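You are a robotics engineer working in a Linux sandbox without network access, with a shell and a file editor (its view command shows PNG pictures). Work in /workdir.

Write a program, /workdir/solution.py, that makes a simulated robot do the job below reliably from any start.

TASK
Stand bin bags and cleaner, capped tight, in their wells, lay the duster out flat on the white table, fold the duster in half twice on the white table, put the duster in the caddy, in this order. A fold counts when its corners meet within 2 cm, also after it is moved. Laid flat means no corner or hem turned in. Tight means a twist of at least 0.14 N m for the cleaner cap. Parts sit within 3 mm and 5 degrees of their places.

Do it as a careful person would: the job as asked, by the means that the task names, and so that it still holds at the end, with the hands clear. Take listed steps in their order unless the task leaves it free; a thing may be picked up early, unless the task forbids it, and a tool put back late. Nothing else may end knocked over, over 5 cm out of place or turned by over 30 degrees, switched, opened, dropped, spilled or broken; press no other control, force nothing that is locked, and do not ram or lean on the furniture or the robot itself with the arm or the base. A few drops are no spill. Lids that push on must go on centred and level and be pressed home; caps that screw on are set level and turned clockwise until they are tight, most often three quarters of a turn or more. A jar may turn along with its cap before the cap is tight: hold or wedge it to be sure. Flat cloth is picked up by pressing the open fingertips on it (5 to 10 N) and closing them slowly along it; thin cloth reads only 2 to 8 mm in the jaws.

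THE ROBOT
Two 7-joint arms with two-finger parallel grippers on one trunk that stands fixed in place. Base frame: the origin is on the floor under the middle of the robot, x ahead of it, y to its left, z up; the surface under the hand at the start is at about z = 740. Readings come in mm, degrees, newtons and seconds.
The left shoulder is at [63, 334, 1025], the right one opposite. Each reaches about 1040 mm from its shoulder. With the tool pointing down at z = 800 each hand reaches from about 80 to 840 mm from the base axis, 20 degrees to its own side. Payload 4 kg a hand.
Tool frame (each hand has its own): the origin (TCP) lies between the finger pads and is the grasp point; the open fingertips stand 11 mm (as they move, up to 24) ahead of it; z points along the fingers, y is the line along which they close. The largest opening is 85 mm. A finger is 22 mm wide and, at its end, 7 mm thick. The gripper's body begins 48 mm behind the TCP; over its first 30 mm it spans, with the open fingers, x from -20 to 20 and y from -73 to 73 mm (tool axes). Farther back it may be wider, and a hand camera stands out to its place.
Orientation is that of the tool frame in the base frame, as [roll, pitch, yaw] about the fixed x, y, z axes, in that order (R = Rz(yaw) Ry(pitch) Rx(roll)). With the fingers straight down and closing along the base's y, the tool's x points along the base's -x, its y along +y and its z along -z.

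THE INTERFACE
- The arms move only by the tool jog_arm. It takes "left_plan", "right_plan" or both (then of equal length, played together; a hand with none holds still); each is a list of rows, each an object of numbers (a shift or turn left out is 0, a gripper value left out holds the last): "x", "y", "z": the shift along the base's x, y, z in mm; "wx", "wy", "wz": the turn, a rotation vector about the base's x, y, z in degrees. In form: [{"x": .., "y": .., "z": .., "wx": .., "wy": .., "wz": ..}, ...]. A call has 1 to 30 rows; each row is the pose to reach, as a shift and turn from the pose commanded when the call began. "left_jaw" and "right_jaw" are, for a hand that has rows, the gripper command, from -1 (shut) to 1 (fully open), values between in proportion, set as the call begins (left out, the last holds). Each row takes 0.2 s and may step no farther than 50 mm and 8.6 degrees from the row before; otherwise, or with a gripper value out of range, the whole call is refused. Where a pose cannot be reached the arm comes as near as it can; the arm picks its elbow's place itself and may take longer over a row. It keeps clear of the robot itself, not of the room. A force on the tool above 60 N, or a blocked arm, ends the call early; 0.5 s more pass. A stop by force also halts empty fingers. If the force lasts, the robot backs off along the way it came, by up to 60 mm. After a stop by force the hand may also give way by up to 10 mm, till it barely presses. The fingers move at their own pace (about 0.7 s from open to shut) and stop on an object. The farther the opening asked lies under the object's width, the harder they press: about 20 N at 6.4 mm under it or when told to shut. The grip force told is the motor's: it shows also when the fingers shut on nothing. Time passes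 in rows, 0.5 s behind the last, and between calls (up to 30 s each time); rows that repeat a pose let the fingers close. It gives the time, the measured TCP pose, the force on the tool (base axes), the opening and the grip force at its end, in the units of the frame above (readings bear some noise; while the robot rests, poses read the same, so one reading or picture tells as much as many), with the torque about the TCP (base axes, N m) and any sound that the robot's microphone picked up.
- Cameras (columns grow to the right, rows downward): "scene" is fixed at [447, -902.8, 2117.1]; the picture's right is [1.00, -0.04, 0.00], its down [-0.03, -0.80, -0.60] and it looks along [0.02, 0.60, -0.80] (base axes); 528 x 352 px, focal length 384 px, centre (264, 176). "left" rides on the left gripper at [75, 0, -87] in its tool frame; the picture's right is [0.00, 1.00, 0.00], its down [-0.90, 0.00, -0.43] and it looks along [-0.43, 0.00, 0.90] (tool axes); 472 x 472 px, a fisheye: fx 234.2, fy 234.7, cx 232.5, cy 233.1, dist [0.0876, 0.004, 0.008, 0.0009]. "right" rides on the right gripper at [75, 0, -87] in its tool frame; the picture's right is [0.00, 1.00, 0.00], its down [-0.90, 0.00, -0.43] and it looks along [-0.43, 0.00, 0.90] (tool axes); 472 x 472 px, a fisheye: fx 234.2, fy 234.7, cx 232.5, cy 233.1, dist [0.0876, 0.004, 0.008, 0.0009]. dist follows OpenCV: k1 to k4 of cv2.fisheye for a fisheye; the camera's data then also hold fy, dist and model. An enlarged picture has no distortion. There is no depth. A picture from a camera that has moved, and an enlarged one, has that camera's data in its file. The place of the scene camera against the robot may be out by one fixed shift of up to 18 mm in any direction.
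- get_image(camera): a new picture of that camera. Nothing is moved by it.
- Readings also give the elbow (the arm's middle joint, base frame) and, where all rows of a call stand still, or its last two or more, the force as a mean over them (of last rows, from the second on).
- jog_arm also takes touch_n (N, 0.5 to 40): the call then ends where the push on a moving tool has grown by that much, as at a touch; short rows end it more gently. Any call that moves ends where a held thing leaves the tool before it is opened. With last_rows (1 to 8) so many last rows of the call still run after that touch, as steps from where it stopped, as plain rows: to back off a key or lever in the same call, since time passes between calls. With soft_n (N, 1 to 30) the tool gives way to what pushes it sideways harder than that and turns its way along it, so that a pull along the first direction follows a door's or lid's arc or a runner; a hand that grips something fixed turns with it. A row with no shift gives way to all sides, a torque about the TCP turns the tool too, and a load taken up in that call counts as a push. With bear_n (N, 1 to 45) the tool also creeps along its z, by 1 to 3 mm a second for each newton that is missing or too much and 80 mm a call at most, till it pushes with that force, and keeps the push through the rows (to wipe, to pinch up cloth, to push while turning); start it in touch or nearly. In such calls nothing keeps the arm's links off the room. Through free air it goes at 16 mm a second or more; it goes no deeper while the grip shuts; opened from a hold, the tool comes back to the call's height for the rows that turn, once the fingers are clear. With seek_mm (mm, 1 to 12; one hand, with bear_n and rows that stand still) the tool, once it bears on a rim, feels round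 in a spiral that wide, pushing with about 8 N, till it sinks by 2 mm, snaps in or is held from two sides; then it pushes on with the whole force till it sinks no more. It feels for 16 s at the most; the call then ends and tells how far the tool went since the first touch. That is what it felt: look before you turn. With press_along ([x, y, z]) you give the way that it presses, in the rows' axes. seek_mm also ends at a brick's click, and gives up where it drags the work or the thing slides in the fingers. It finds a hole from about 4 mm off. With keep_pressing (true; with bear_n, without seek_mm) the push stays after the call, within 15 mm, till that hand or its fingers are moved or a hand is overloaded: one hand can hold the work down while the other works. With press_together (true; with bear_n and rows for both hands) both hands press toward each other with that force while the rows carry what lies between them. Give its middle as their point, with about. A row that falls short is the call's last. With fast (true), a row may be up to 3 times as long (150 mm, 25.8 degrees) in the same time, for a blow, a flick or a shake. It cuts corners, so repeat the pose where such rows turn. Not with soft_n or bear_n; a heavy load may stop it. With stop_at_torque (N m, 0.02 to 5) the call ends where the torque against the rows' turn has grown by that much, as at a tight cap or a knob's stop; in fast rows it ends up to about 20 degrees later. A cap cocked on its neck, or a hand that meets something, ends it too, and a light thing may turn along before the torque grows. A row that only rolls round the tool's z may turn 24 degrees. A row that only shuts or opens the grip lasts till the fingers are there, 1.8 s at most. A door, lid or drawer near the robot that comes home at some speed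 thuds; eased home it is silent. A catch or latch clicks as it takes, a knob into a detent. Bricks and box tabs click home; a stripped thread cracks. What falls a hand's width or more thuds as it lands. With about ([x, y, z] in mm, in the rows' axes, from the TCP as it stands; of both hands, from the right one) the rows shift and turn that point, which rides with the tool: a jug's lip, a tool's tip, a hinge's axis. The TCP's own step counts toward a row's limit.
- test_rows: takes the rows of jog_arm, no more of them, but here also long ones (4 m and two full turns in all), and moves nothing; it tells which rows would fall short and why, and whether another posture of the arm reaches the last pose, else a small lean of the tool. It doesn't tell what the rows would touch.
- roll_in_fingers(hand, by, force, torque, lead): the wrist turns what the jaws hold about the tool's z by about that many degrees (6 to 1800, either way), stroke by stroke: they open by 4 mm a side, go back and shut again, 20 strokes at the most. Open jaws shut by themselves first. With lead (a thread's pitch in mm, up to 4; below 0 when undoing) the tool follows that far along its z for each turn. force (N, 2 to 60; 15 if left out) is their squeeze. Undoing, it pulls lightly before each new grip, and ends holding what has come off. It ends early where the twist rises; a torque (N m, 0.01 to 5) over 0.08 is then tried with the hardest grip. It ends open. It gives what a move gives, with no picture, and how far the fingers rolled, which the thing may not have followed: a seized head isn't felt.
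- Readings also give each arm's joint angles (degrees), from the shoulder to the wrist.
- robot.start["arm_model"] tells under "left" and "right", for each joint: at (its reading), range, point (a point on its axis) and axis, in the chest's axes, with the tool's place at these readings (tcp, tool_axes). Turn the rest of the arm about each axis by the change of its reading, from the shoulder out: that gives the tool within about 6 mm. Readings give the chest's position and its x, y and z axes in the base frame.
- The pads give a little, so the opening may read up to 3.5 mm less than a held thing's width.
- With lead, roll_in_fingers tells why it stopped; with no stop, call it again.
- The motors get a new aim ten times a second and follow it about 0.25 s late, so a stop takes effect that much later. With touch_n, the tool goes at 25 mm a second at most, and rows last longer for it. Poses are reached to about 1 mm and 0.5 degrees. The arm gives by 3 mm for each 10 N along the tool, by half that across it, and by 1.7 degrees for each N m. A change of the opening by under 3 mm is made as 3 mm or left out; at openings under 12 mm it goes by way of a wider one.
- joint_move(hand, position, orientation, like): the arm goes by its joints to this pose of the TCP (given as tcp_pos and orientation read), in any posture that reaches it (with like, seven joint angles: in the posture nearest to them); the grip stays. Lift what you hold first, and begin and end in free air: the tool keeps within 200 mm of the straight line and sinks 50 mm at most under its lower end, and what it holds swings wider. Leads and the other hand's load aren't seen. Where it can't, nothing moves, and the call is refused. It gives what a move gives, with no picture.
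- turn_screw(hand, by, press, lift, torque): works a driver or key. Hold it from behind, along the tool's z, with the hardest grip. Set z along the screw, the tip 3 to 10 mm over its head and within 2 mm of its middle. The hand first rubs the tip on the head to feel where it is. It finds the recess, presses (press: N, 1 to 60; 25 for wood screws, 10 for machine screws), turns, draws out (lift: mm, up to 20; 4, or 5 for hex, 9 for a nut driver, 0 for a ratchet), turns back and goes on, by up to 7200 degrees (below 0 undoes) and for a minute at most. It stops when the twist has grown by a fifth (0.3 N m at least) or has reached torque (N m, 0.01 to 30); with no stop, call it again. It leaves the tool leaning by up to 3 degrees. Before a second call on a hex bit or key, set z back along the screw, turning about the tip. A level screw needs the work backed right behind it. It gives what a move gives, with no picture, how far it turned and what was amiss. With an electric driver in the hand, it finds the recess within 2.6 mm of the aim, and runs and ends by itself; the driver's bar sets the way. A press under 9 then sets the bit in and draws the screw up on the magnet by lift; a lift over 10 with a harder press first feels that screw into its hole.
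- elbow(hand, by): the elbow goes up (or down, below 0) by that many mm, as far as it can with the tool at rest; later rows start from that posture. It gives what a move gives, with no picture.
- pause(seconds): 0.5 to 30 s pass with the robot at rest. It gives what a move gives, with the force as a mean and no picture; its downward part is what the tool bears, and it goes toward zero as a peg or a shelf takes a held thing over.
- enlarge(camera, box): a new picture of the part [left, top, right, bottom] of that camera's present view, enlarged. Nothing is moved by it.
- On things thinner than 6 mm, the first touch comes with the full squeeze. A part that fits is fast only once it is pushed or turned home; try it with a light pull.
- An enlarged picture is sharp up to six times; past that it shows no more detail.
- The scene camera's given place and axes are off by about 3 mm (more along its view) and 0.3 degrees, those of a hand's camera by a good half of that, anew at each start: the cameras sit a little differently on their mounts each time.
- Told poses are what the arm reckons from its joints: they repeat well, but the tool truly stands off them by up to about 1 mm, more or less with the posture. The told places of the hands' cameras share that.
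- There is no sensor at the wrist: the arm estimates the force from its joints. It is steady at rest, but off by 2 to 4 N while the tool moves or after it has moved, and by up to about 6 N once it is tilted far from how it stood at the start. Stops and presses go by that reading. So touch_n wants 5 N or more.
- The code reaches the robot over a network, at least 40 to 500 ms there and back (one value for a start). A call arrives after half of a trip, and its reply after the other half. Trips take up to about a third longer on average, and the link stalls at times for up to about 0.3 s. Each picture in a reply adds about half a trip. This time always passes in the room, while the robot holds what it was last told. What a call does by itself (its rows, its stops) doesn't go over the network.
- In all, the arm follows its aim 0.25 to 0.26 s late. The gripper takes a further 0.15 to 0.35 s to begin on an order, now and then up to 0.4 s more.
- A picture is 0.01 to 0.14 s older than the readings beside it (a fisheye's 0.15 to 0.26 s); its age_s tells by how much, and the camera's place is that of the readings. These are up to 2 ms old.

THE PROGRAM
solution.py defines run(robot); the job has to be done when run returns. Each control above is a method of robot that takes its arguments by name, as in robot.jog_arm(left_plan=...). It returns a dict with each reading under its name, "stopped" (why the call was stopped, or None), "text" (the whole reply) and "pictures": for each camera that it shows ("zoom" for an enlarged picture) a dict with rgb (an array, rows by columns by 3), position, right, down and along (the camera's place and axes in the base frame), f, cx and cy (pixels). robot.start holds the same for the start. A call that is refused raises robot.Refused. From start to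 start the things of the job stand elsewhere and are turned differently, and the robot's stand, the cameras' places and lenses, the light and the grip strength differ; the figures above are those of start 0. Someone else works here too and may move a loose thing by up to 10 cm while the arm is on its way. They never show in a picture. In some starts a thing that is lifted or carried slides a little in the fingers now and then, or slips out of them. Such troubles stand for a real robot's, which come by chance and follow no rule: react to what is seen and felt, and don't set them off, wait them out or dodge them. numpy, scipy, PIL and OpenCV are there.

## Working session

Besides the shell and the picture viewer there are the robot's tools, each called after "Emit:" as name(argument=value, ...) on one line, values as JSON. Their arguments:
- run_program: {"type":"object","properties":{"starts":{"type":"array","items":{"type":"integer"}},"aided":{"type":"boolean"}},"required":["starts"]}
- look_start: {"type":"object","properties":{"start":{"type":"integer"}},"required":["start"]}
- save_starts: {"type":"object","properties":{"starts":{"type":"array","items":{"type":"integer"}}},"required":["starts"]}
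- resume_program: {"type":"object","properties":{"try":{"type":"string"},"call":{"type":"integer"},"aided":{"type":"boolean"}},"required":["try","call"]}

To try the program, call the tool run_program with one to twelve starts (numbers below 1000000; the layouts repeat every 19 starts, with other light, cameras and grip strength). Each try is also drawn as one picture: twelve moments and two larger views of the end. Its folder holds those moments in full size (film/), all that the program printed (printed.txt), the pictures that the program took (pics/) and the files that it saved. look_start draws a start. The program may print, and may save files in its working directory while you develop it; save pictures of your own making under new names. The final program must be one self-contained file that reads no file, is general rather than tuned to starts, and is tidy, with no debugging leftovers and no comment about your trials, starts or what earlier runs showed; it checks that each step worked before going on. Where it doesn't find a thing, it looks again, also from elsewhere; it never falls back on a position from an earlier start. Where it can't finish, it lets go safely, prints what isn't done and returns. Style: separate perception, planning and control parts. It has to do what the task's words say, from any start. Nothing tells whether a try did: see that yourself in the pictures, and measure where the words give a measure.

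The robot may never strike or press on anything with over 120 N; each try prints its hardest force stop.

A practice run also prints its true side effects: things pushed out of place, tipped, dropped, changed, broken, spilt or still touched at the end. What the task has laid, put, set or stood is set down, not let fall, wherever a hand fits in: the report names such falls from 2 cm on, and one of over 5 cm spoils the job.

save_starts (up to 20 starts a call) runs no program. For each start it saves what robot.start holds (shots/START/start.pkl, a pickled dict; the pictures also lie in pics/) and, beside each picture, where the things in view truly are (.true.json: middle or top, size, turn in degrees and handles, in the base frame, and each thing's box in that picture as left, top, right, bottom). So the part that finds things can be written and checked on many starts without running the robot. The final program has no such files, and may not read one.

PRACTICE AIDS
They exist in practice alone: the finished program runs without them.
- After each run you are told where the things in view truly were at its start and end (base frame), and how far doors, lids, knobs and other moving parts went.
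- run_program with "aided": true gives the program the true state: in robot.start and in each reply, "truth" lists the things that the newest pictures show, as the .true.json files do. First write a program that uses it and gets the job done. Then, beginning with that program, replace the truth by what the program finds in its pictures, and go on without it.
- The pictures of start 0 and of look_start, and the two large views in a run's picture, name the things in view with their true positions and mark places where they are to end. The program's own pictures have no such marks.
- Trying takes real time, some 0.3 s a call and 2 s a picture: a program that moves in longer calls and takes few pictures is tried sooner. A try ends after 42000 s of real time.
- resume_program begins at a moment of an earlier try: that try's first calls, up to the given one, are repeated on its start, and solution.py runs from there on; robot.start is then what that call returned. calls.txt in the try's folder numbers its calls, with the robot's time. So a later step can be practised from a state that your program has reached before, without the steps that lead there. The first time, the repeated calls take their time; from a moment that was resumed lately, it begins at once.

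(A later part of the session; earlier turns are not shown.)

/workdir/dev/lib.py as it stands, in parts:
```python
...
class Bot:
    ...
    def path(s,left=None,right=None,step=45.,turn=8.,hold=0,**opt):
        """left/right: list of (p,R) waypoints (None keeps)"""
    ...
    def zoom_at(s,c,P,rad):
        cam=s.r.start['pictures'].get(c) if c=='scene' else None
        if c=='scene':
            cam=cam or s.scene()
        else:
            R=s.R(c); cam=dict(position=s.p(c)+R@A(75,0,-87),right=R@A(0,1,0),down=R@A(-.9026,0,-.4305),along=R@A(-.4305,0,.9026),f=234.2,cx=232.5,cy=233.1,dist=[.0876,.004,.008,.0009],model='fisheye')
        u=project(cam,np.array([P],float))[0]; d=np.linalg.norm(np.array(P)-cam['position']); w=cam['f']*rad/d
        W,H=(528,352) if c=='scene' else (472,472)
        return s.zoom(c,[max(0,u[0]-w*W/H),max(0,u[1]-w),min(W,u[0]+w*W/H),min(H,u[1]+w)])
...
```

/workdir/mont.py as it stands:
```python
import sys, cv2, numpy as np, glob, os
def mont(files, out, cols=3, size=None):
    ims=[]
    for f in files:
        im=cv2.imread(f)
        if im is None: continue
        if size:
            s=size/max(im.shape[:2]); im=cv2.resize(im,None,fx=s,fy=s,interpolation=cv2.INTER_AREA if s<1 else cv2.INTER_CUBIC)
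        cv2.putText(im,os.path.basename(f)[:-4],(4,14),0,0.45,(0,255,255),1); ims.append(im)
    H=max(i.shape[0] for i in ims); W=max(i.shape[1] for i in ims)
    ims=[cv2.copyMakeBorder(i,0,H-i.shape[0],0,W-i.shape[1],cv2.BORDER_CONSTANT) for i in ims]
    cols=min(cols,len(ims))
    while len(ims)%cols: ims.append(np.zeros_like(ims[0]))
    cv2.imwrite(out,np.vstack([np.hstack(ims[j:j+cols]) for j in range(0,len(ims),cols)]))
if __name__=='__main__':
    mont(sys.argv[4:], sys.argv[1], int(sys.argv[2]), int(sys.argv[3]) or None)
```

Emit:
run_program(starts=[7,6,4,1], aided=true)

```text
start 7: the program ran to its end; ended at 43 s after 18 calls; force stops 0; side effects: none; picture: runs/004_start7/film.png
truly, at the start (base frame, mm): cleaner bottle middle [335.0, -418.0, 810.0], turned -114.0 degrees; bin bag roll middle [322.0, -544.0, 800.0], turned -122.0 degrees; cleaner cap middle [288.0, -191.0, 750.0], turned 10.0 degrees; duster middle [534.0, 286.0, 759.0], its own corners [[409.0, 329.0, 746.0], [502.0, 195.0, 746.0], [526.0, 220.0, 791.0], [599.0, 426.0, 743.0]], 33% lying open; white table top [540.0, -60.0, 740.0], turned -90.0 degrees; caddy top [520.0, -330.0, 744.0], turned -90.0 degrees; rag middle [471.0, -829.0, 752.0], its own corners [[425.0, -764.0, 743.0], [420.0, -775.0, 749.0], [398.0, -780.0, 743.0], [413.0, -769.0, 758.0]], 31% lying open; order thirteen bag middle [660.0, -800.0, 868.0], turned -87.0 degrees; order fifteen bag middle [660.0, -925.0, 868.0], turned -85.0 degrees
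truly, at the end (base frame, mm): cleaner bottle middle [335.0, -418.0, 810.0], turned -114.0 degrees; bin bag roll middle [322.0, -544.0, 800.0], turned -122.0 degrees; cleaner cap middle [288.0, -191.0, 750.0], turned 10.0 degrees; duster middle [473.0, 73.0, 753.0], its own corners [[516.0, -128.0, 753.0], [503.0, 93.0, 749.0], [419.0, 261.0, 750.0], [563.0, 91.0, 743.0]], 45% lying open; white table top [540.0, -60.0, 740.0], turned -90.0 degrees; caddy top [520.0, -330.0, 744.0], turned -90.0 degrees; caddy middle [520.0, -370.0, 762.0], turned -90.0 degrees
5.1 g=0.0 j=[5, 9, 1, 96, 0, 75, -4]
    r p=[429.6, -299.7, 1050.0] o=[-180.0, 0.0, -0.1] f=[2.5, 0.9, 3.9] open=85.1 g=0.0 j=[4, 9, -1, 96, 0, 75, -5]
    duster [[409, 329, 746], [502, 195, 746], [526, 220, 791], [599, 426, 743]] open=0.33 top=797.0
[6 t=22.4 real=39] bear
    l p=[423.1, 324.1, 764.0] o=[179.6, 0.2, 70.7] f=[-1.8, 2.0, 4.6] open=50.8 g=0.9 j=[9, 36, 11, 123, -18, 22, -53]
    r p=[430.0, -300.1, 1050.2] o=[-180.0, 0.0, -0.2] f=[2.5, 0.6, 2.8] open=85.1 g=0.0 j=[4, 9, -1, 96, 0, 75, -5]
    duster [[408, 330, 750], [502, 195, 746], [525, 221, 791], [599, 426, 743]] open=0.33 top=798.0
[8 t=25.6 real=55] close
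    l p=[423.8, 323.5, 767.0] o=[179.3, -0.1, 70.8] f=[-1.2, -0.8, 8.2] open=3.3 g=25.0 j=[9, 36, 12, 123, -18, 22, -54]
    r p=[430.0, -300.1, 1050.2] o=[-180.0, 0.0, -0.2] f=[1.8, 0.9, 2.6] open=85.1 g=0.0 j=[4, 9, -1, 96, 0, 75, -5]
    duster [[426, 329, 758], [502, 196, 747], [520, 228, 788], [599, 426, 743]] open=0.34 top=796.0
yaw 251.0167829407738 -> 180.0 flipped
[10 t=30.0 real=75] hang
    l p=[508.4, 360.8, 1186.1] o=[-179.5, 0.2, 0.2] f=[-1.9, 0.4, -1.4] open=2.6 g=25.2 j=[2, 20, 9, 56, -3, 104, 6]
    r p=[430.1, -299.9, 1050.2] o=[-180.0, 0.0, -0.2] f=[1.3, 0.1, 2.1] open=85.1 g=0.1 j=[4, 9, -1, 96, 0, 75, -5]
    duster [[515, 361, 1178], [522, 298, 928], [454, 393, 766], [537, 356, 885]] open=0.15 top=1178.0
[13 t=36.7 real=105] laid
    l p=[509.6, -110.1, 775.3] o=[-179.4, 0.2, 0.2] f=[-1.4, 2.5, -1.0] open=2.6 g=24.8 j=[46, 59, 3, 61, -2, 60, -43]
    r p=[430.1, -300.0, 1050.2] o=[-180.0, 0.0, -0.2] f=[2.0, 0.1, 1.4] open=85.1 g=0.2 j=[4, 9, -1, 96, 0, 75, -5]
    duster [[516, -110, 767], [503, 93, 749], [419, 261, 751], [563, 91, 743]] open=0.45 top=783.0
[16 t=40.8 real=119] free
    l p=[509.9, -128.9, 873.9] o=[-179.5, 0.2, 0.2] f=[-0.4, 0.4, 0.5] open=39.6 g=0.0 j=[47, 54, 3, 51, -2, 75, -45]
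    r p=[430.1, -300.0, 1050.2] o=[-180.0, 0.0, -0.2] f=[1.7, 0.1, 1.4] open=85.1 g=0.1 j=[4, 9, -1, 96, 0, 75, -5]
    duster [[516, -128, 753], [503, 93, 749], [419, 261, 750], [563, 91, 743]] open=0.45 top=783.0
[18 t=42.9 real=122] end
    l p=[542.5, 72.3, 1081.0] o=[179.7, 0.0, 0.1] f=[-0.3, -0.4, 0.6] open=85.1 g=0.1 j=[29, 33, 3, 54, -2, 93, -27]
    r p=[430.1, -300.1, 1050.2] o=[-180.0, 0.0, -0.2] f=[1.8, -0.1, 1.2] open=85.1 g=0.0 j=[4, 9, -1, 96, 0, 75, -5]
    1.75 times; it has an f, cx and cy of its own
    duster [[516, -128, 753], [503, 93, 749], [419, 261, 750], [563, 91, 743]] open=0.45 top=783.0

start 6: the program ran to its end; ended at 43 s after 18 calls; force stops 0; side effects: none; picture: runs/004_start6/film.png
truly, at the start (base frame, mm): cleaner bottle middle [465.0, -279.0, 810.0], turned -141.0 degrees; bin bag roll middle [503.0, -60.0, 800.0], turned 11.0 degrees; cleaner cap middle [614.0, -504.0, 750.0], turned 117.0 degrees; duster middle [602.0, 275.0, 761.0], its own corners [[485.0, 328.0, 746.0], [567.0, 188.0, 746.0], [575.0, 216.0, 805.0], [674.0, 410.0, 745.0]], 32% lying open; white table top [690.0, 40.0, 740.0], turned -90.0 degrees; caddy top [670.0, -230.0, 744.0], turned -90.0 degrees; caddy middle [670.0, -270.0, 762.0], turned -90.0 degrees
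truly, at the end (base frame, mm): cleaner bottle middle [465.0, -279.0, 810.0], turned -141.0 degrees; bin bag roll middle [503.0, -60.0, 800.0], turned 11.0 degrees; cleaner cap middle [614.0, -504.0, 750.0], turned 117.0 degrees; duster middle [619.0, 180.0, 754.0], its own corners [[650.0, -25.0, 765.0], [666.0, 246.0, 744.0], [571.0, 256.0, 743.0], [691.0, 234.0, 744.0]], 43% lying open; white table top [690.0, 40.0, 740.0], turned -90.0 degrees; caddy top [670.0, -230.0, 744.0], turned -90.0 degrees; caddy middle [670.0, -270.0, 762.0], turned -90.0 degrees
85, 328, 746], [567, 188, 746], [575, 216, 805], [674, 410, 745]] open=0.32 top=805.0
[6 t=23.0 real=38] bear
    l p=[497.7, 322.8, 764.9] o=[179.9, -0.3, 65.8] f=[0.8, -0.5, 1.7] open=50.3 g=0.3 j=[10, 41, 12, 109, -15, 32, -53]
    r p=[430.0, -299.7, 1049.7] o=[-179.8, -0.2, 0.0] f=[0.7, 1.9, 0.1] open=85.0 g=0.0 j=[3, 9, -2, 96, 0, 75, -5]
    duster [[482, 324, 750], [567, 188, 746], [575, 217, 805], [674, 410, 745]] open=0.32 top=805.0
[8 t=25.7 real=52] close
    l p=[499.1, 321.4, 766.8] o=[179.4, 0.0, 65.9] f=[2.9, -1.6, 7.6] open=2.3 g=33.8 j=[9, 41, 12, 109, -16, 32, -52]
    r p=[429.9, -299.8, 1049.7] o=[-179.8, -0.2, 0.0] f=[0.5, 2.7, 0.0] open=85.0 g=0.1 j=[3, 9, -2, 96, 0, 75, -5]
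    duster [[496, 315, 757], [567, 188, 746], [569, 226, 804], [677, 410, 745]] open=0.32 top=804.0
yaw 245.62987994612615 -> 180.0 flipped
[10 t=29.4 real=70] hang
    l p=[647.2, 428.0, 1142.6] o=[-179.7, -0.4, 12.0] f=[1.1, -1.0, 0.4] open=2.0 g=34.1 j=[-9, 49, 1, 12, -1, 119, -2]
    r p=[430.0, -299.9, 1049.8] o=[-179.8, -0.2, 0.0] f=[0.2, 1.7, 0.2] open=85.0 g=0.0 j=[3, 9, -2, 96, 0, 75, -5]
    left hand out of reach, approached as far as the arm can: row 13 (row 13: joint 6 at its end (1 is at the shoulder); short by 22.0 mm and 5.0 degrees)
    duster [[639, 427, 1133], [679, 430, 866], [562, 360, 743], [619, 471, 848]] open=0.18 top=1133.0
[13 t=35.5 real=98] laid
    l p=[660.3, -10.4, 775.1] o=[-179.6, -0.6, 11.9] f=[0.0, 0.1, 0.4] open=2.0 g=33.5 j=[30, 68, 2, 40, -1, 72, -41]
    r p=[429.9, -300.0, 1049.8] o=[-179.8, -0.2, 0.0] f=[-0.4, 1.6, 0.5] open=85.0 g=0.0 j=[3, 9, -2, 96, 0, 75, -5]
    duster [[653, -12, 765], [666, 246, 744], [571, 256, 743], [691, 233, 744]] open=0.42 top=786.0
[16 t=39.2 real=112] free
    l p=[659.8, -30.8, 874.7] o=[-179.7, -0.6, 11.8] f=[-0.8, -1.1, -0.2] open=40.2 g=0.0 j=[32, 66, 2, 26, -1, 88, -42]
    r p=[429.9, -300.0, 1049.7] o=[-179.8, -0.2, 0.0] f=[-0.1, 1.6, 0.1] open=85.0 g=0.1 j=[3, 9, -2, 96, 0, 75, -5]
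    duster [[650, -25, 765], [666, 246, 744], [571, 256, 743], [691, 234, 744]] open=0.43 top=786.0
[18 t=42.8 real=116] end
    l p=[686.2, 167.0, 1066.9] o=[179.8, -0.2, 0.9] f=[0.6, -0.4, 0.5] open=85.0 g=0.1 j=[14, 61, 4, 2, -4, 118, -15]
    r p=[429.7, -300.0, 1049.8] o=[-179.8, -0.2, 0.0] f=[-0.2, 0.7, -1.2] open=85.0 g=0.0 j=[3, 9, -2, 96, 0, 75, -5]
    1.69 times; it has an f, cx and cy of its own
    duster [[650, -25, 765], [666, 246, 744], [571, 256, 743], [691, 234, 744]] open=0.43 top=786.0

start 4: the program ran to its end; ended at 40 s after 18 calls; force stops 0; side effects: none; picture: runs/004_start4/film.png
truly, at the start (base frame, mm): cleaner bottle middle [441.0, -301.0, 810.0], turned -83.0 degrees; bin bag roll middle [455.0, -72.0, 800.0], turned -163.0 degrees; cleaner cap middle [479.0, -210.0, 750.0], turned 174.0 degrees; duster middle [691.0, 376.0, 760.0], its own corners [[586.0, 439.0, 751.0], [661.0, 276.0, 745.0], [685.0, 309.0, 791.0], [766.0, 504.0, 743.0]], 33% lying open; white table top [690.0, 40.0, 740.0], turned -90.0 degrees; caddy top [670.0, -230.0, 744.0], turned -90.0 degrees; caddy middle [670.0, -270.0, 762.0], turned -90.0 degrees
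truly, at the end (base frame, mm): cleaner bottle middle [441.0, -301.0, 810.0], turned -83.0 degrees; bin bag roll middle [455.0, -72.0, 800.0], turned -163.0 degrees; cleaner cap middle [479.0, -210.0, 750.0], turned 174.0 degrees; duster middle [652.0, 145.0, 751.0], its own corners [[605.0, 275.0, 764.0], [713.0, 298.0, 743.0], [667.0, 72.0, 743.0], [706.0, 5.0, 750.0]], 54% lying open; white table top [690.0, 40.0, 740.0], turned -90.0 degrees; caddy top [670.0, -230.0, 744.0], turned -90.0 degrees; caddy middle [670.0, -270.0, 762.0], turned -90.0 degrees
5, -5]
    duster [[586, 439, 751], [661, 276, 745], [685, 309, 791], [766, 504, 743]] open=0.33 top=800.0
[6 t=23.9 real=38] bear
    l p=[758.9, 492.0, 767.3] o=[179.7, 0.0, -30.4] f=[-0.9, 0.1, 5.1] open=50.4 g=0.8 j=[-13, 76, 1, 23, -1, 81, 44]
    r p=[430.2, -300.1, 1050.1] o=[-179.9, 0.0, 0.1] f=[-1.0, 0.3, 2.0] open=85.2 g=0.0 j=[2, 9, -2, 96, 0, 75, -5]
    duster [[585, 439, 752], [661, 276, 745], [693, 330, 792], [767, 501, 743]] open=0.34 top=800.0
[8 t=25.9 real=51] close
    l p=[760.2, 490.4, 770.3] o=[180.0, -0.5, -30.6] f=[0.0, -1.8, 7.0] open=2.8 g=33.6 j=[-13, 75, 0, 24, -1, 80, 44]
    r p=[430.1, -300.1, 1050.1] o=[-179.9, 0.0, 0.1] f=[-0.9, 0.3, 2.0] open=85.2 g=0.2 j=[2, 9, -2, 96, 0, 75, -5]
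    duster [[578, 435, 751], [661, 276, 745], [707, 352, 789], [778, 518, 745]] open=0.38 top=801.0
yaw 149.6323630158514 -> 180.0 flipped
[10 t=28.9 real=67] hang
    l p=[665.3, 436.3, 1113.0] o=[180.0, 0.2, -9.1] f=[0.4, 0.9, -1.2] open=2.8 g=33.5 j=[-10, 53, 4, 9, -3, 118, 20]
    r p=[430.2, -300.0, 1050.1] o=[-179.9, 0.0, 0.1] f=[-0.4, 0.0, 1.9] open=85.2 g=0.1 j=[2, 9, -2, 96, 0, 75, -5]
    left hand out of reach, approached as far as the arm can: row 10 (row 10: joint 6 at its end (1 is at the shoulder); short by 33.0 mm and 4.0 degrees)
    duster [[595, 440, 807], [661, 476, 743], [692, 350, 932], [693, 466, 1063]] open=0.15 top=1102.0
[13 t=34.6 real=96] laid
    l p=[660.5, -9.5, 774.6] o=[-179.9, -0.1, -8.7] f=[-0.9, 0.8, 0.2] open=2.8 g=33.3 j=[30, 68, 0, 40, 0, 72, -21]
    r p=[430.2, -300.0, 1050.1] o=[-179.9, 0.0, 0.1] f=[-0.4, -0.2, 1.9] open=85.2 g=0.0 j=[2, 9, -2, 96, 0, 75, -5]
    duster [[605, 275, 764], [713, 297, 743], [667, 72, 743], [691, 8, 776]] open=0.54 top=780.0
[16 t=37.5 real=108] free
    l p=[660.0, -30.3, 875.1] o=[-179.9, -0.1, -8.7] f=[0.5, 0.0, 0.1] open=39.6 g=0.0 j=[31, 66, 0, 25, 0, 88, -22]
    r p=[430.3, -300.0, 1050.0] o=[-179.9, 0.0, 0.1] f=[-0.4, -0.1, 1.9] open=85.2 g=0.1 j=[2, 9, -2, 96, 0, 75, -5]
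    duster [[605, 275, 764], [713, 298, 743], [667, 72, 743], [706, 5, 750]] open=0.54 top=770.0
[18 t=39.5 real=111] end
    l p=[691.1, 61.4, 981.0] o=[180.0, -0.1, -4.5] f=[-0.2, -1.5, -1.4] open=85.2 g=0.1 j=[23, 68, 3, 2, -3, 110, -18]
    r p=[430.2, -300.0, 1050.1] o=[-179.9, 0.0, 0.1] f=[0.0, -0.3, 1.9] open=85.2 g=0.2 j=[2, 9, -2, 96, 0, 75, -5]
    1.19 times; it has an f, cx and cy of its own
    duster [[605, 275, 764], [713, 298, 743], [667, 72, 743], [706, 5, 750]] open=0.54 top=770.0

start 1: the program ran to its end; ended at 45 s after 18 calls; force stops 0; side effects: none; picture: runs/004_start1/film.png
truly, at the start (base frame, mm): cleaner bottle middle [336.0, -506.0, 810.0], turned 162.0 degrees; bin bag roll middle [316.0, -121.0, 800.0], turned 118.0 degrees; cleaner cap middle [328.0, -226.0, 750.0], turned -66.0 degrees; duster middle [457.0, 269.0, 761.0], its own corners [[342.0, 227.0, 769.0], [453.0, 182.0, 748.0], [472.0, 230.0, 788.0], [485.0, 421.0, 743.0]], 31% lying open; white table top [540.0, -60.0, 740.0], turned -90.0 degrees; caddy top [520.0, -330.0, 744.0], turned -90.0 degrees; rag middle [471.0, -829.0, 752.0], its own corners [[425.0, -764.0, 743.0], [420.0, -775.0, 749.0], [398.0, -780.0, 743.0], [413.0, -769.0, 758.0]], 31% lying open; order thirteen bag middle [660.0, -800.0, 868.0], turned -87.0 degrees; order fifteen bag middle [660.0, -925.0, 868.0], turned -85.0 degrees
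truly, at the end (base frame, mm): cleaner bottle middle [336.0, -506.0, 810.0], turned 162.0 degrees; bin bag roll middle [316.0, -121.0, 800.0], turned 118.0 degrees; cleaner cap middle [328.0, -226.0, 750.0], turned -66.0 degrees; duster middle [500.0, 43.0, 750.0], its own corners [[447.0, 168.0, 743.0], [571.0, 169.0, 743.0], [506.0, -19.0, 743.0], [559.0, -97.0, 754.0]], 51% lying open; white table top [540.0, -60.0, 740.0], turned -90.0 degrees; caddy top [520.0, -330.0, 744.0], turned -90.0 degrees; caddy middle [520.0, -370.0, 762.0], turned -90.0 degrees
=0.0 j=[5, 9, 1, 96, 0, 75, -4]
    r p=[430.3, -299.6, 1050.4] o=[180.0, -0.1, -0.1] f=[-1.7, -1.0, -2.1] open=85.3 g=0.0 j=[6, 9, 2, 96, 0, 75, -4]
    duster [[342, 227, 769], [453, 182, 748], [472, 230, 788], [485, 421, 743]] open=0.31 top=802.0
[6 t=22.1 real=38] bear
    l p=[484.0, 407.2, 767.1] o=[179.9, -0.2, -10.4] f=[-2.1, -0.6, 6.1] open=50.4 g=1.3 j=[-11, 40, 0, 109, 0, 30, 21]
    r p=[430.2, -299.9, 1050.3] o=[180.0, 0.0, -0.1] f=[0.1, 0.7, -2.3] open=85.3 g=0.1 j=[6, 9, 2, 96, 0, 75, -4]
    duster [[342, 227, 770], [453, 182, 748], [474, 239, 788], [484, 421, 743]] open=0.32 top=802.0
[8 t=25.4 real=57] close
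    l p=[484.8, 405.5, 770.1] o=[-179.8, -0.3, -10.6] f=[-0.9, -1.8, 7.1] open=2.5 g=43.3 j=[-10, 40, 0, 110, 0, 31, 20]
    r p=[430.2, -299.9, 1050.2] o=[180.0, 0.0, -0.1] f=[-1.2, -0.2, -2.5] open=85.3 g=0.1 j=[6, 9, 2, 96, 0, 75, -4]
    duster [[344, 236, 779], [453, 180, 747], [630, 276, 743], [493, 439, 748]] open=0.43 top=804.0
yaw 169.56252464888178 -> 180.0 flipped
[10 t=29.9 real=77] hang
    l p=[508.3, 360.9, 1187.1] o=[179.8, -0.1, 0.1] f=[-1.6, -0.7, -0.8] open=2.5 g=43.1 j=[-2, 20, 5, 56, -2, 104, 5]
    r p=[430.3, -299.8, 1050.2] o=[180.0, 0.0, -0.1] f=[-1.7, 1.2, -2.4] open=85.3 g=0.1 j=[6, 9, 2, 96, 0, 75, -4]
    duster [[467, 373, 879], [532, 380, 816], [534, 288, 999], [526, 420, 1160]] open=0.15 top=1180.0
[13 t=37.4 real=109] laid
    l p=[510.8, -109.7, 774.6] o=[179.9, -0.2, 0.1] f=[-2.3, 0.2, -0.3] open=2.5 g=42.4 j=[44, 58, 0, 62, 0, 59, -44]
    r p=[430.3, -299.8, 1050.3] o=[180.0, 0.0, -0.1] f=[-1.7, 0.3, -2.6] open=85.3 g=0.1 j=[6, 9, 2, 96, 0, 75, -4]
    duster [[447, 168, 743], [571, 169, 743], [506, -20, 743], [532, -75, 792]] open=0.5 top=792.0
[16 t=41.4 real=126] free
    l p=[510.6, -129.6, 875.0] o=[179.9, 0.1, 0.1] f=[-0.9, 0.1, -1.2] open=40.3 g=0.1 j=[45, 54, 0, 52, 0, 74, -46]
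    r p=[430.3, -299.8, 1050.2] o=[180.0, 0.0, -0.1] f=[-2.0, 0.8, -3.3] open=85.3 g=0.0 j=[6, 9, 2, 96, 0, 75, -4]
    duster [[447, 168, 743], [571, 169, 743], [506, -19, 743], [559, -97, 755]] open=0.51 top=775.0
[18 t=44.4 real=132] end
    l p=[569.3, 42.4, 1079.3] o=[179.9, 0.1, 0.1] f=[-1.2, -0.1, -1.2] open=85.3 g=0.1 j=[29, 41, 0, 41, 0, 98, -29]
    r p=[430.3, -299.8, 1050.2] o=[180.0, 0.0, -0.2] f=[-2.4, 0.1, -2.6] open=85.3 g=0.1 j=[6, 9, 2, 96, 0, 75, -4]
    1.74 times; it has an f, cx and cy of its own
    duster [[447, 168, 743], [571, 169, 743], [506, -19, 743], [559, -97, 754]] open=0.51 top=775.0
```

```bash
cd /workdir; python3 mont.py tmp/m.png 6 330 $(for s in 7 6 4 1; do ls runs/004_start$s/pics/*.png | grep -v /000_ | sed -n '1p;2p;3p;4p;6p;7p'; done)
```

```text
(no output)
```

View /workdir/tmp/m.png

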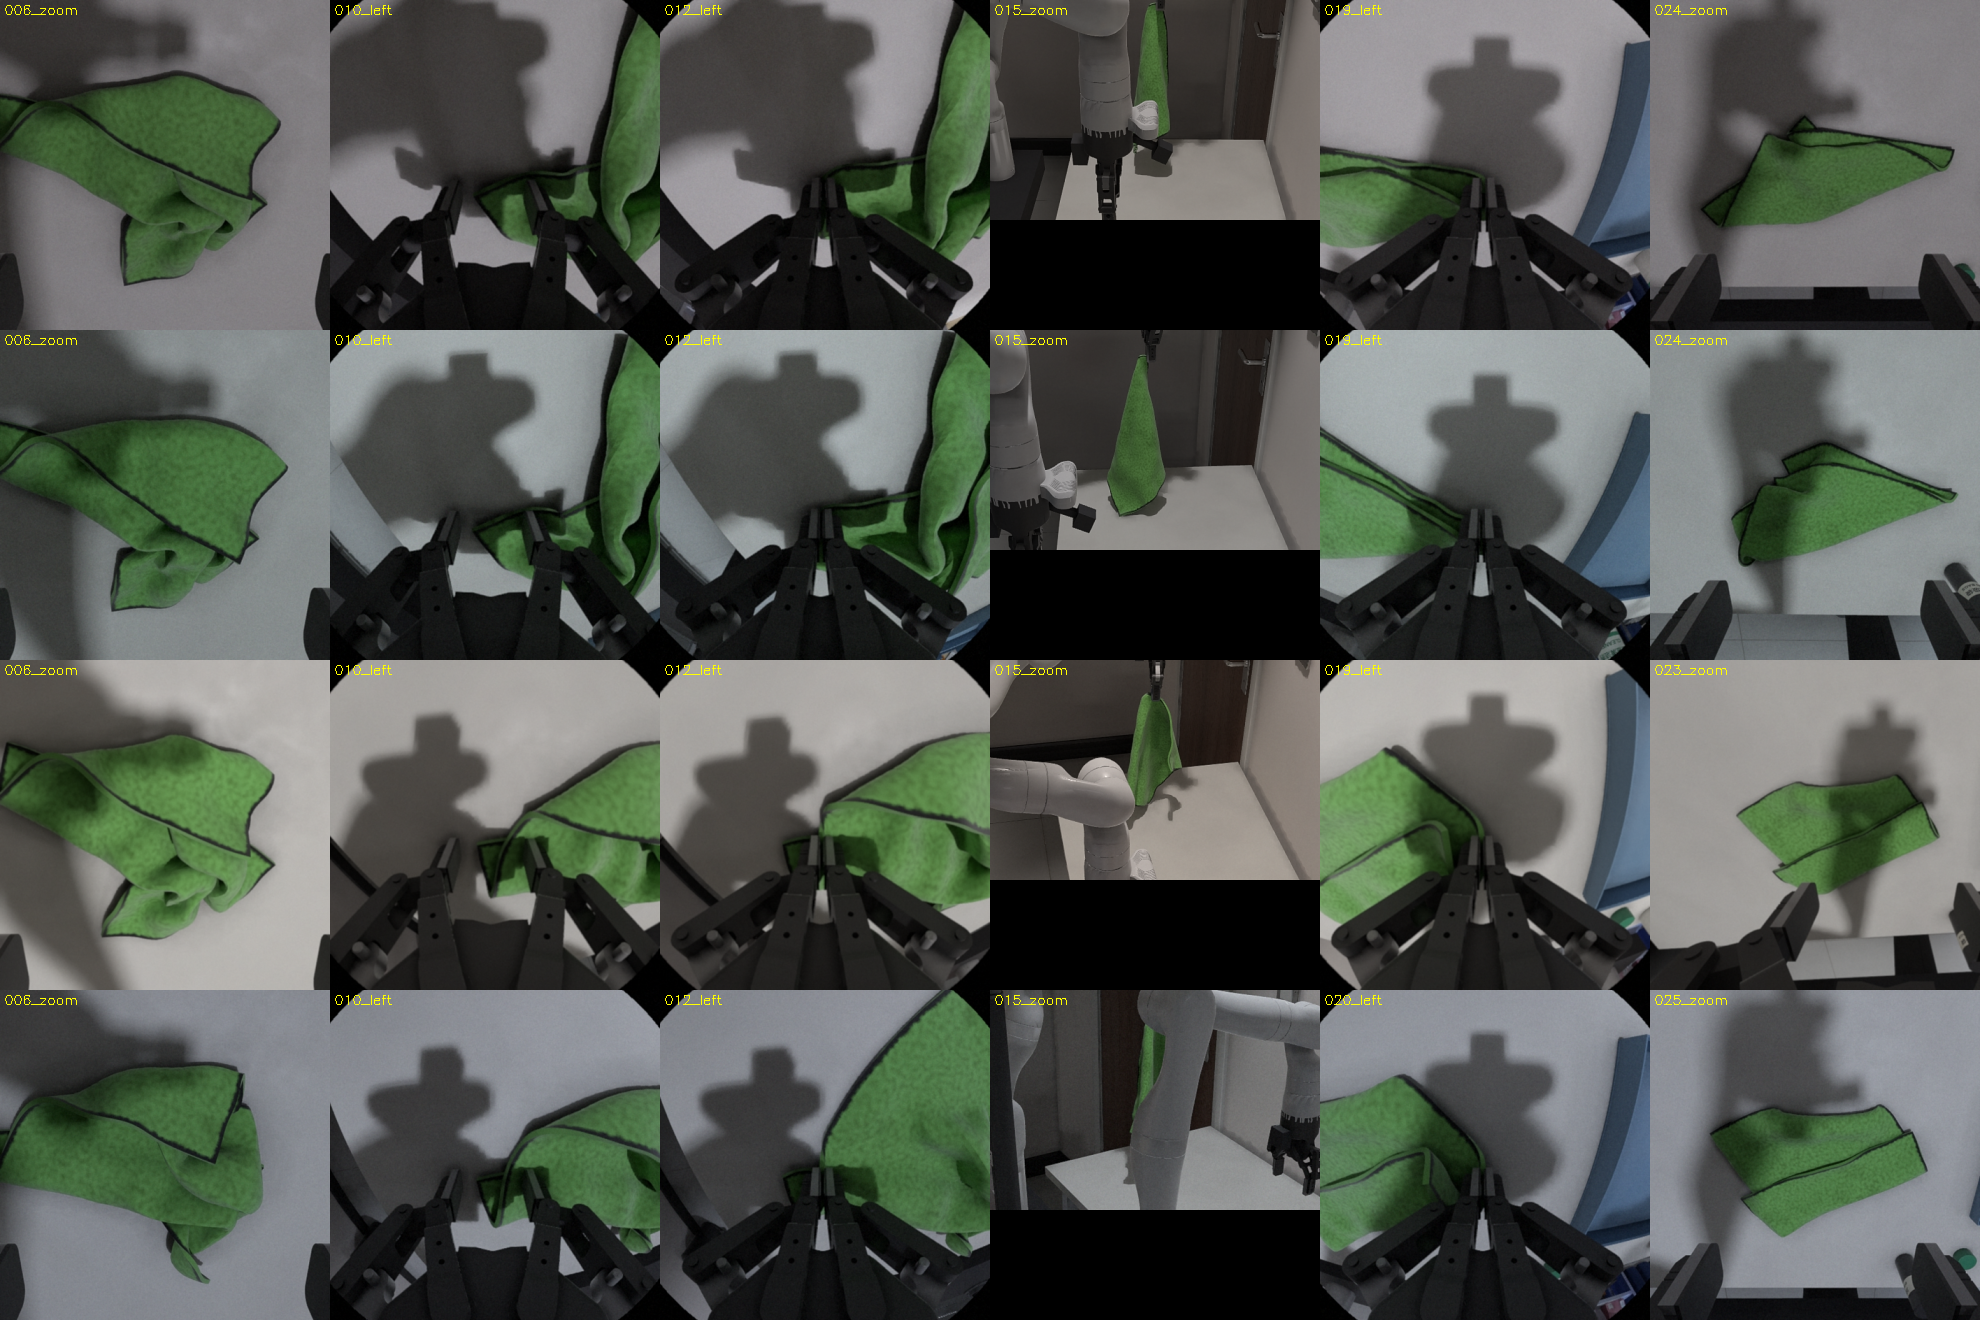

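```bash
cd /workdir; python3 - <<'EOF'
import cv2,numpy as np
fs=['runs/004_start7/pics/024_zoom.png','runs/004_start6/pics/024_zoom.png','runs/004_start1/pics/006_zoom.png','runs/004_start6/pics/006_zoom.png']
out=[]
for f in fs:
    im=cv2.imread(f)
    if '024' in f: im=im[130:350,50:460]; im=cv2.resize(im,(940,504),interpolation=cv2.INTER_CUBIC)
    else: im=cv2.resize(im[60:440],(940,757),interpolation=cv2.INTER_CUBIC)
    out.append(np.clip(im*1.5,0,255).astype(np.uint8))
cv2.imwrite('tmp/m.png',np.vstack([np.hstack(out[:2]),np.hstack(out[2:])]))
EOF
```

```text
(no output)
```

View /workdir/tmp/m.png

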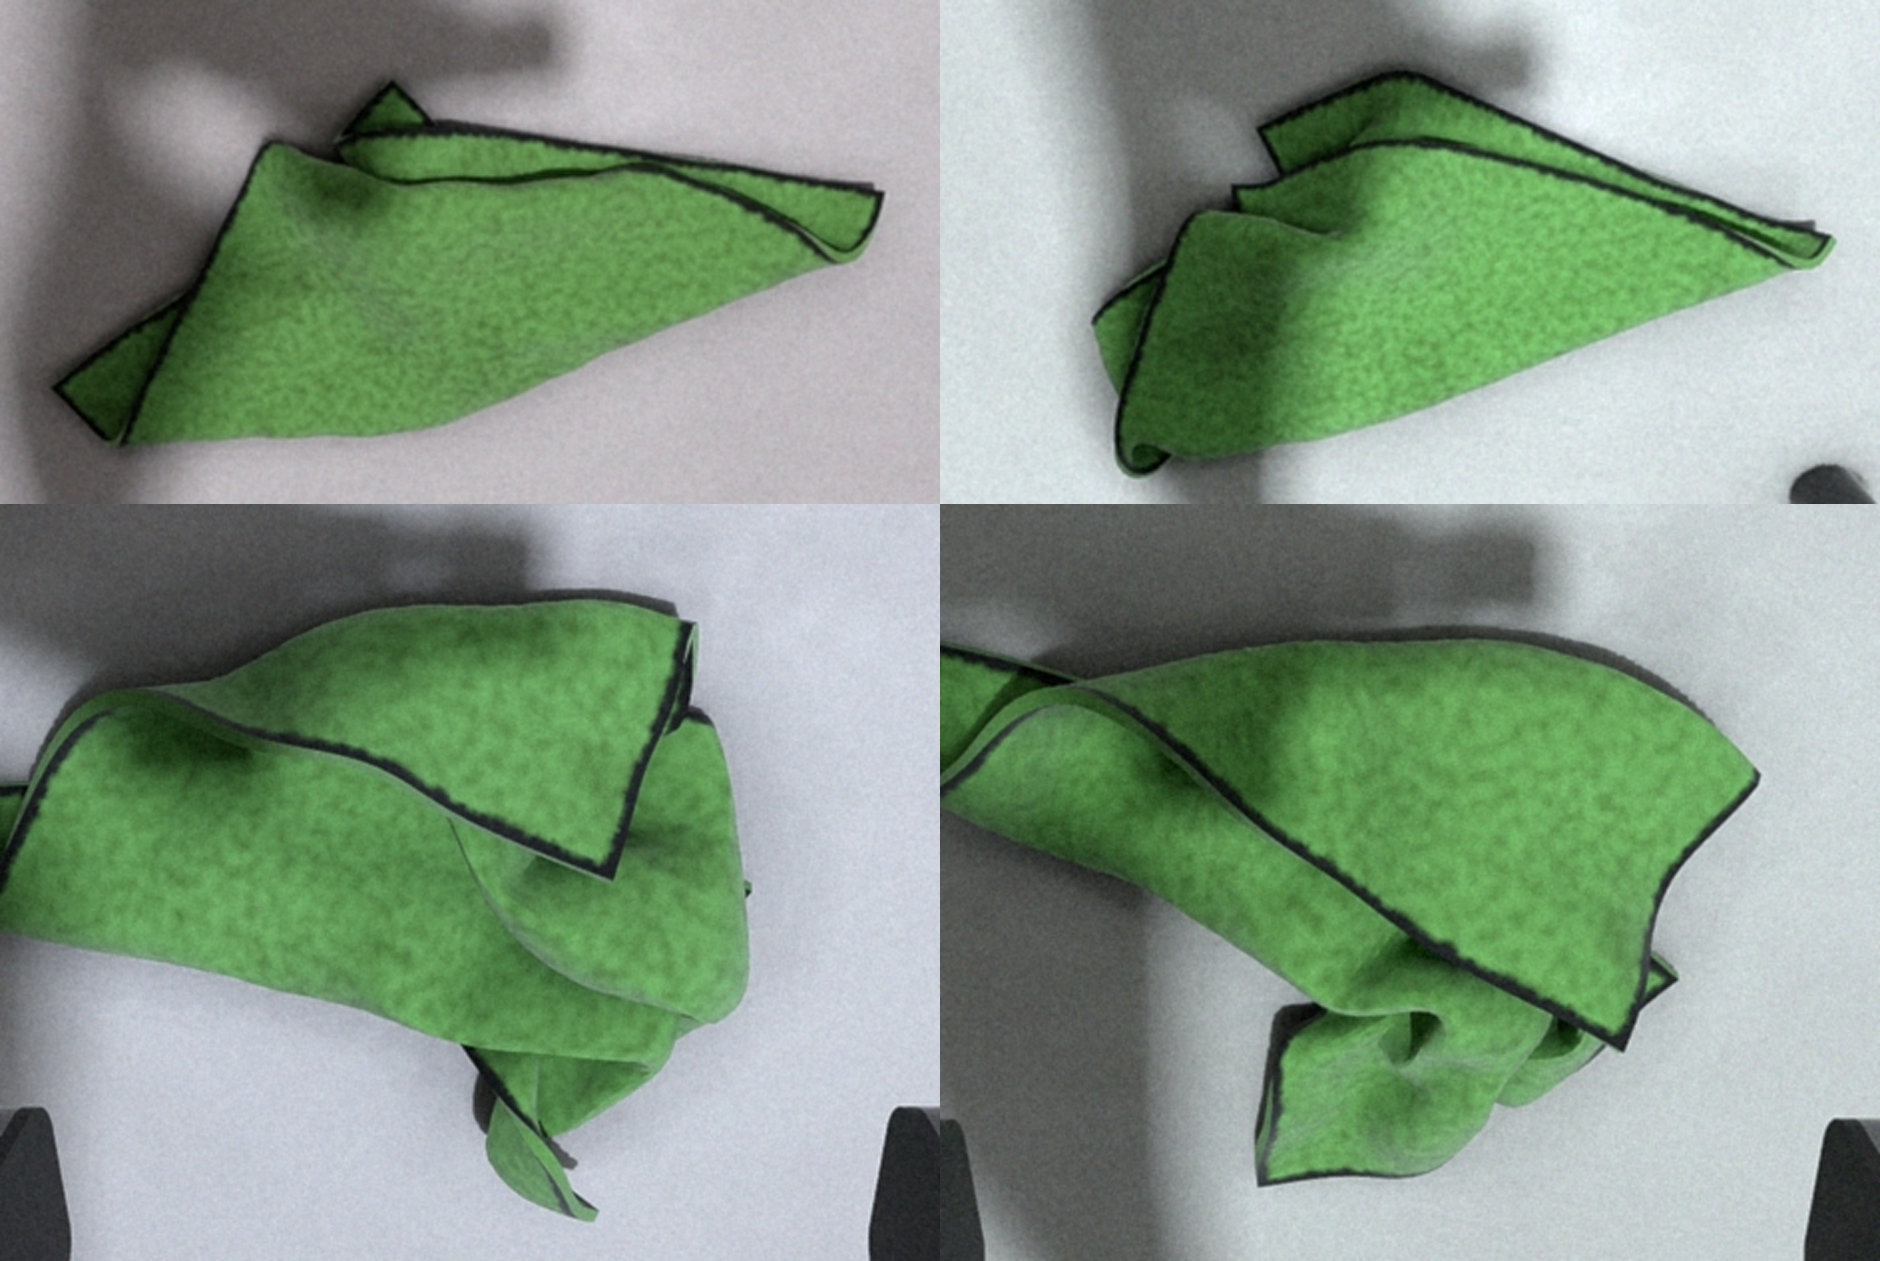

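```bash
cd /workdir; ls runs/004_start7/pics | head -30; mkdir -p src; cat > src/a_geometry.py <<'EOF'
"""Pack the cleaning caddy: bin bags, capped cleaner, and the duster laid out and folded twice.

Parts: geometry, perception (pictures to places), planning (places to poses),
control (poses to robot calls) and the job itself.  Lengths are mm, angles degrees.
"""
import math
from dataclasses import dataclass, field, replace

import cv2
import numpy as np
from scipy import ndimage, optimize
from scipy.spatial.transform import Rotation

# ======================================================================
# Geometry
# ======================================================================

HANDS = ("left", "right")
TABLE_Z = 740.0
TABLE_SIZE = np.array([560.0, 1180.0])
FINGERS_DOWN = np.diag([-1.0, 1.0, -1.0])


def vec(*values):
    return np.array(values, float)


def at_height(point, z):
    return vec(point[0], point[1], z)


def norm(v):
    return float(np.linalg.norm(v))


def unit(v):
    return np.asarray(v, float) / max(norm(v), 1e-9)


def heading(v):
    return math.degrees(math.atan2(v[1], v[0]))


def direction(angle):
    return vec(math.cos(math.radians(angle)), math.sin(math.radians(angle)))


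def wrap(angle, period=360.0):
    return (angle + period / 2) % period - period / 2


def cross2(a, b):
    return a[0] * b[1] - a[1] * b[0]


def turn_matrix(rotvec):
    return Rotation.from_rotvec(rotvec, degrees=True).as_matrix()


def turn_between(start, end):
    return Rotation.from_matrix(end @ start.T).as_rotvec(degrees=True)


@dataclass
class Pose:
    """A tool pose: fingers down, turned by `yaw`, their tips then swung out by `lean` (x, y)."""
    point: np.ndarray
    yaw: float
    lean: np.ndarray = field(default_factory=lambda: np.zeros(2))

    @property
    def axes(self):
        swing = turn_matrix([self.lean[1], -self.lean[0], 0.0])
        return swing @ turn_matrix([0.0, 0.0, self.yaw]) @ FINGERS_DOWN

    def shifted(self, x=0.0, y=0.0, z=0.0):
        return replace(self, point=self.point + vec(x, y, z))

    def at(self, z):
        return replace(self, point=at_height(self.point, z))

    def toward(self, other, share):
        return Pose(self.point + (other.point - self.point) * share,
                    self.yaw + (other.yaw - self.yaw) * share,
                    self.lean + (other.lean - self.lean) * share)

    @staticmethod
    def from_axes(point, axes, yaw_near):
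        along = axes[:, 2]
        lean = unit(along[:2]) * math.degrees(math.acos(np.clip(-along[2], -1, 1)))
        level = turn_matrix([-lean[1], lean[0], 0.0]) @ axes
        return Pose(point, yaw_near + wrap(heading(level[:, 1]) - 90 - yaw_near), lean)


class Camera:
    """Projection of one picture, pinhole or fisheye."""

    def __init__(self, data):
        self.rgb = data.get("rgb")
        self.position = np.asarray(data["position"], float)
        self.axes = np.array([data["right"], data["down"], data["along"]], float)
        self.focal = vec(data["f"], data.get("fy", data["f"]))
        self.centre = vec(data["cx"], data["cy"])
        self.dist = np.asarray(data["dist"], float) if data.get("model") == "fisheye" else None

    def _fisheye_radius(self, angle):
        return angle * (1 + sum(k * angle ** (2 * i + 2) for i, k in enumerate(self.dist)))

    def project(self, points):
        local = (np.asarray(points, float) - self.position) @ self.axes.T
        if self.dist is None:
            scale = 1 / np.maximum(local[..., 2], 1e-6)
        else:
            radius = np.hypot(local[..., 0], local[..., 1]) + 1e-9
            scale = self._fisheye_radius(np.arctan2(radius, local[..., 2])) / radius
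        return self.centre + self.focal * local[..., :2] * scale[..., None] + PIXEL_SHIFT

    def rays(self, pixels):
        flat = (np.asarray(pixels, float) - PIXEL_SHIFT - self.centre) / self.focal
        depth = np.ones(flat.shape[:-1])
        if self.dist is not None:
            radius = np.linalg.norm(flat, axis=-1) + 1e-9
            angles = np.linspace(0, 1.5, 600)
            angle = np.interp(radius, self._fisheye_radius(angles), angles)
            flat, depth = flat * (np.sin(angle) / radius)[..., None], np.cos(angle)
        rays = np.concatenate([flat, depth[..., None]], -1) @ self.axes
        return rays / np.linalg.norm(rays, axis=-1, keepdims=True)

    def slide(self, point, z):
        """The place at height z that lies on the same line of sight as `point`."""
        ray = np.asarray(point, float) - self.position
        return self.position + ray * ((z - self.position[2]) / ray[..., 2:3])


PIXEL_SHIFT = -0.5
EOF
cat > src/c_cloth_vision.py <<'EOF'


# ----------------------------------------------------------------------
# The duster
# ----------------------------------------------------------------------

class TopView:
    """A picture redrawn as seen from straight above on the level z; rows run along x, columns along y."""

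    def __init__(self, camera, centre, half, z, step):
        self.camera, self.z, self.step = camera, z, step
        half = np.broadcast_to(np.asarray(half, float), 2)
        self.origin = np.asarray(centre, float)[:2] - half
        rows, columns = np.mgrid[:int(2 * half[0] / step), :int(2 * half[1] / step)]
        self.places = np.dstack([self.origin[0] + rows * step, self.origin[1] + columns * step,
                                 np.full(rows.shape, z)])
        pixels = camera.project(self.places).astype(np.float32)
        height, width = camera.rgb.shape[:2]
        self.seen = (pixels > 0).all(-1) & (pixels[..., 0] < width - 1) & (pixels[..., 1] < height - 1)
        self.rgb = cv2.remap(camera.rgb.astype(np.float32), pixels[..., 0], pixels[..., 1],
                             cv2.INTER_CUBIC, borderMode=cv2.BORDER_REPLICATE).clip(1, 255)

    def place(self, cell):
        return self.origin + np.asarray(cell, float) * self.step

    def cell(self, place):
        return (np.asarray(place, float)[..., :2] - self.origin) / self.step

    def sample(self, image, places):
        cells = np.moveaxis(self.cell(places), -1, 0)
        return ndimage.map_coordinates(np.asarray(image, np.float32), cells, order=1, mode="nearest")

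    def disc(self, diameter):
        size = int(diameter / self.step) | 1
        return cv2.getStructuringElement(cv2.MORPH_ELLIPSE, (size, size))

    def morph(self, image, operation, diameter):
        if image.dtype == bool:
            return cv2.morphologyEx(image.astype(np.uint8), operation, self.disc(diameter)) > 0
        return cv2.morphologyEx(image, operation, self.disc(diameter))

    def blur(self, image, sigma):
        return cv2.GaussianBlur(np.asarray(image, np.float32), (0, 0), sigma / self.step)


def white_balanced(rgb):
    """The colours with the cast taken out that the brightest grey parts show."""
    pixels = rgb.reshape(-1, 3)[::7]
    grey = pixels[pixels.min(1) > 0.7 * pixels.max(1)]
    if len(grey) < 50:
        return rgb
    bright = grey[grey.sum(1) >= np.percentile(grey.sum(1), 60)]
    white = np.median(bright, axis=0)
    return rgb * (white.mean() / white).astype(np.float32)


@dataclass
class Corner:
    """A corner of the duster: its tip, the headings of its two hems and how clearly it shows."""
    tip: np.ndarray
    hems: tuple
    score: float

    @property
    def inward(self):
        return unit(direction(self.hems[0]) + direction(self.hems[1]))

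    @property
    def angle(self):
        return abs(wrap(self.hems[1] - self.hems[0]))


class ClothView(TopView):
    """The duster's green, its dark hem and its outline in a top view."""

    def __init__(self, camera, centre, half, z=TABLE_Z + 5, step=1.0):
        super().__init__(camera, centre, half, z, step)
        red, green, blue = np.moveaxis(self.blur(white_balanced(self.rgb), 0.7), -1, 0)
        tint = (green - np.maximum(red, blue)) / (green + 8)
        self.green = (tint > 0.13) & (red > blue - 0.12 * green) & self.seen
        self.green = self.morph(self.green, cv2.MORPH_OPEN, 3)
        around = self.morph(green, cv2.MORPH_CLOSE, 9)
        darkness = (around - green) / (around + 4)
        greyness = np.clip((0.42 - tint) / 0.2, 0, 1)
        near_green = self.morph(self.green, cv2.MORPH_DILATE, 13)
        self.hem = np.clip((darkness - 0.12) / 0.25, 0, 1) * greyness * near_green * self.seen
        self.mask = self._largest(self.morph(self.green | (self.hem > 0.5), cv2.MORPH_CLOSE, 5))

    @staticmethod
    def _largest(mask):
        labels, count = ndimage.label(mask)
        if not count:
            return mask
        return ndimage.binary_fill_holes(labels == 1 + np.argmax(np.bincount(labels.ravel())[1:]))

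    @property
    def area(self):
        return self.mask.sum() * self.step ** 2

    def outline(self):
        contours, _ = cv2.findContours(self.mask.astype(np.uint8), cv2.RETR_EXTERNAL, cv2.CHAIN_APPROX_NONE)
        return self.place(max(contours, key=len)[:, 0, ::-1])

    def corners(self, least=0.35):
        """The places where two hems end in a right angle round green cloth, the clearest first."""
        seeds = self.place(np.argwhere((self.hem > 0.4) & self.morph(self.mask, cv2.MORPH_DILATE, 7)))
        if not len(seeds):
            return []
        headings = np.arange(0, 360, 6)
        spokes = np.array([direction(a) for a in headings])

        def along(image, radii):
            return self.sample(image, seeds[:, None, None] + spokes[None, :, None] * radii[:, None])

        hem = self.blur(self.morph(self.hem, cv2.MORPH_DILATE, 2), 0.6)
        stretches = along(hem, np.linspace(3, 19, 9)).reshape(len(seeds), -1, 3, 3).mean(-1)
        arm = 0.5 * (stretches.min(-1) + stretches.mean(-1))
        onward = np.roll(along(hem, np.linspace(6, 14, 4)).mean(-1), len(headings) // 2, axis=1)
        fill = along(self.green & (self.hem < 0.3), np.linspace(8, 16, 3)).mean(-1)
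        best = np.full(len(seeds), -1.0)
        best_hems = np.zeros((len(seeds), 2))
        for gap in range(10, 21):
            inside = np.mean([np.roll(fill, -k, axis=1) for k in range(4, gap - 3)], axis=0)
            score = (np.minimum(arm, np.roll(arm, -gap, axis=1)) * inside
                     - 0.5 * np.maximum(onward, np.roll(onward, -gap, axis=1))
                     - 0.25 * ((gap - 15) / 5) ** 2)
            first = score.argmax(1)
            better = score.max(1) > best
            best[better] = score.max(1)[better]
            best_hems[better] = np.stack([headings[first], headings[first] + 6 * gap], 1)[better]
        found = []
        for i in np.argsort(-best):
            if best[i] < least:
                break
            if all(norm(seeds[i] - other.tip[:2]) > 10 for other in found):
                found.append(Corner(at_height(seeds[i], self.z), tuple(best_hems[i]), float(best[i])))
        return found
EOF
cat > dev/viz.py <<'EOF'
import json, glob, os, sys, cv2, numpy as np
def load_src(parts=None):
    import types
    m=types.ModuleType('sol'); sys.modules['sol']=m
    for f in sorted(glob.glob('/workdir/src/*.py')):
        exec(compile(open(f).read(),f,'exec'),m.__dict__)
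    return m
def load_pic(S,f):
    d=json.load(open(f[:-4]+'.json')); d['rgb']=cv2.imread(f)[...,::-1].copy(); return S.Camera(d)
def draw(v,corners=(),truth=(),gain=1.4,scale=1):
    im=np.clip(v.rgb[...,::-1]*gain,0,255).astype(np.uint8).copy()
    if scale!=1: im=cv2.resize(im,None,fx=scale,fy=scale,interpolation=cv2.INTER_CUBIC)
    px=lambda p: tuple(int(round(a)) for a in (v.cell(np.array(p)[:2])[::-1]+0.5)*scale-0.5)
    for i,t in enumerate(truth):
        t=v.camera.slide(np.array(t,float),v.z); cv2.circle(im,px(t),7,(255,255,0),1); cv2.putText(im,str(i),px(t+[-6,6,0]),0,0.4,(255,255,0),1)
    for c in corners:
        for h in c.hems: cv2.line(im,px(c.tip),px(c.tip[:2]+18*np.array([np.cos(np.radians(h)),np.sin(np.radians(h))])),(0,0,255),1)
        cv2.putText(im,f'{c.score:.2f}',px(c.tip[:2]+[14,4]),0,0.4,(0,255,255),1)
    return im
def grid(ims,cols):
    H=max(i.shape[0] for i in ims); W=max(i.shape[1] for i in ims)
    ims=[cv2.copyMakeBorder(i if i.ndim==3 else cv2.cvtColor(i,cv2.COLOR_GRAY2BGR),0,H-i.shape[0],0,W-i.shape[1],cv2.BORDER_CONSTANT) for i in ims]
    cols=min(cols,len(ims))
    while len(ims)%cols: ims.append(np.zeros_like(ims[0]))
    return np.vstack([np.hstack(ims[j:j+cols]) for j in range(0,len(ims),cols)])
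EOF
cat > tmp/t1.py <<'EOF'
import sys,time; sys.path.insert(0,'/workdir/dev')
from viz import *
S=load_src()
cases=[('7','024',(473,73)),('6','024',(619,130)),('4','023',(652,145)),('1','025',(500,43)),('7','006',(534,286)),('6','006',(602,275)),('4','006',(691,376)),('1','006',(457,269))]
ims=[]
for s,n,c in cases:
    cam=load_pic(S,f'/workdir/runs/004_start{s}/pics/{n}_zoom.png')
    t=time.time(); v=S.ClothView(cam,c,(150,230)); cs=v.corners(0.2); print(time.time()-t,v.area)
    ims+= [draw(v,cs),np.dstack([v.mask*80,v.hem*255,v.hem*255]).astype(np.uint8)]
cv2.imwrite('/workdir/tmp/m.png',grid(ims,4))
EOF
python3 tmp/t1.py
```

```text
000_left.json
000_left.png
000_right.json
000_right.png
000_scene.json
000_scene.png
006_zoom.json
006_zoom.png
010_left.json
010_left.png
012_left.json
012_left.png
015_zoom.json
015_zoom.png
016_left.json
016_left.png
019_left.json
019_left.png
024_zoom.json
024_zoom.png
0.6083416938781738 39027.0
0.4042527675628662 38114.0
0.2952921390533447 47992.0
0.2964591979980469 44745.0
0.4160497188568115 29409.0
0.407548189163208 27982.0
0.3602769374847412 29092.0
0.31958889961242676 28821.0
```

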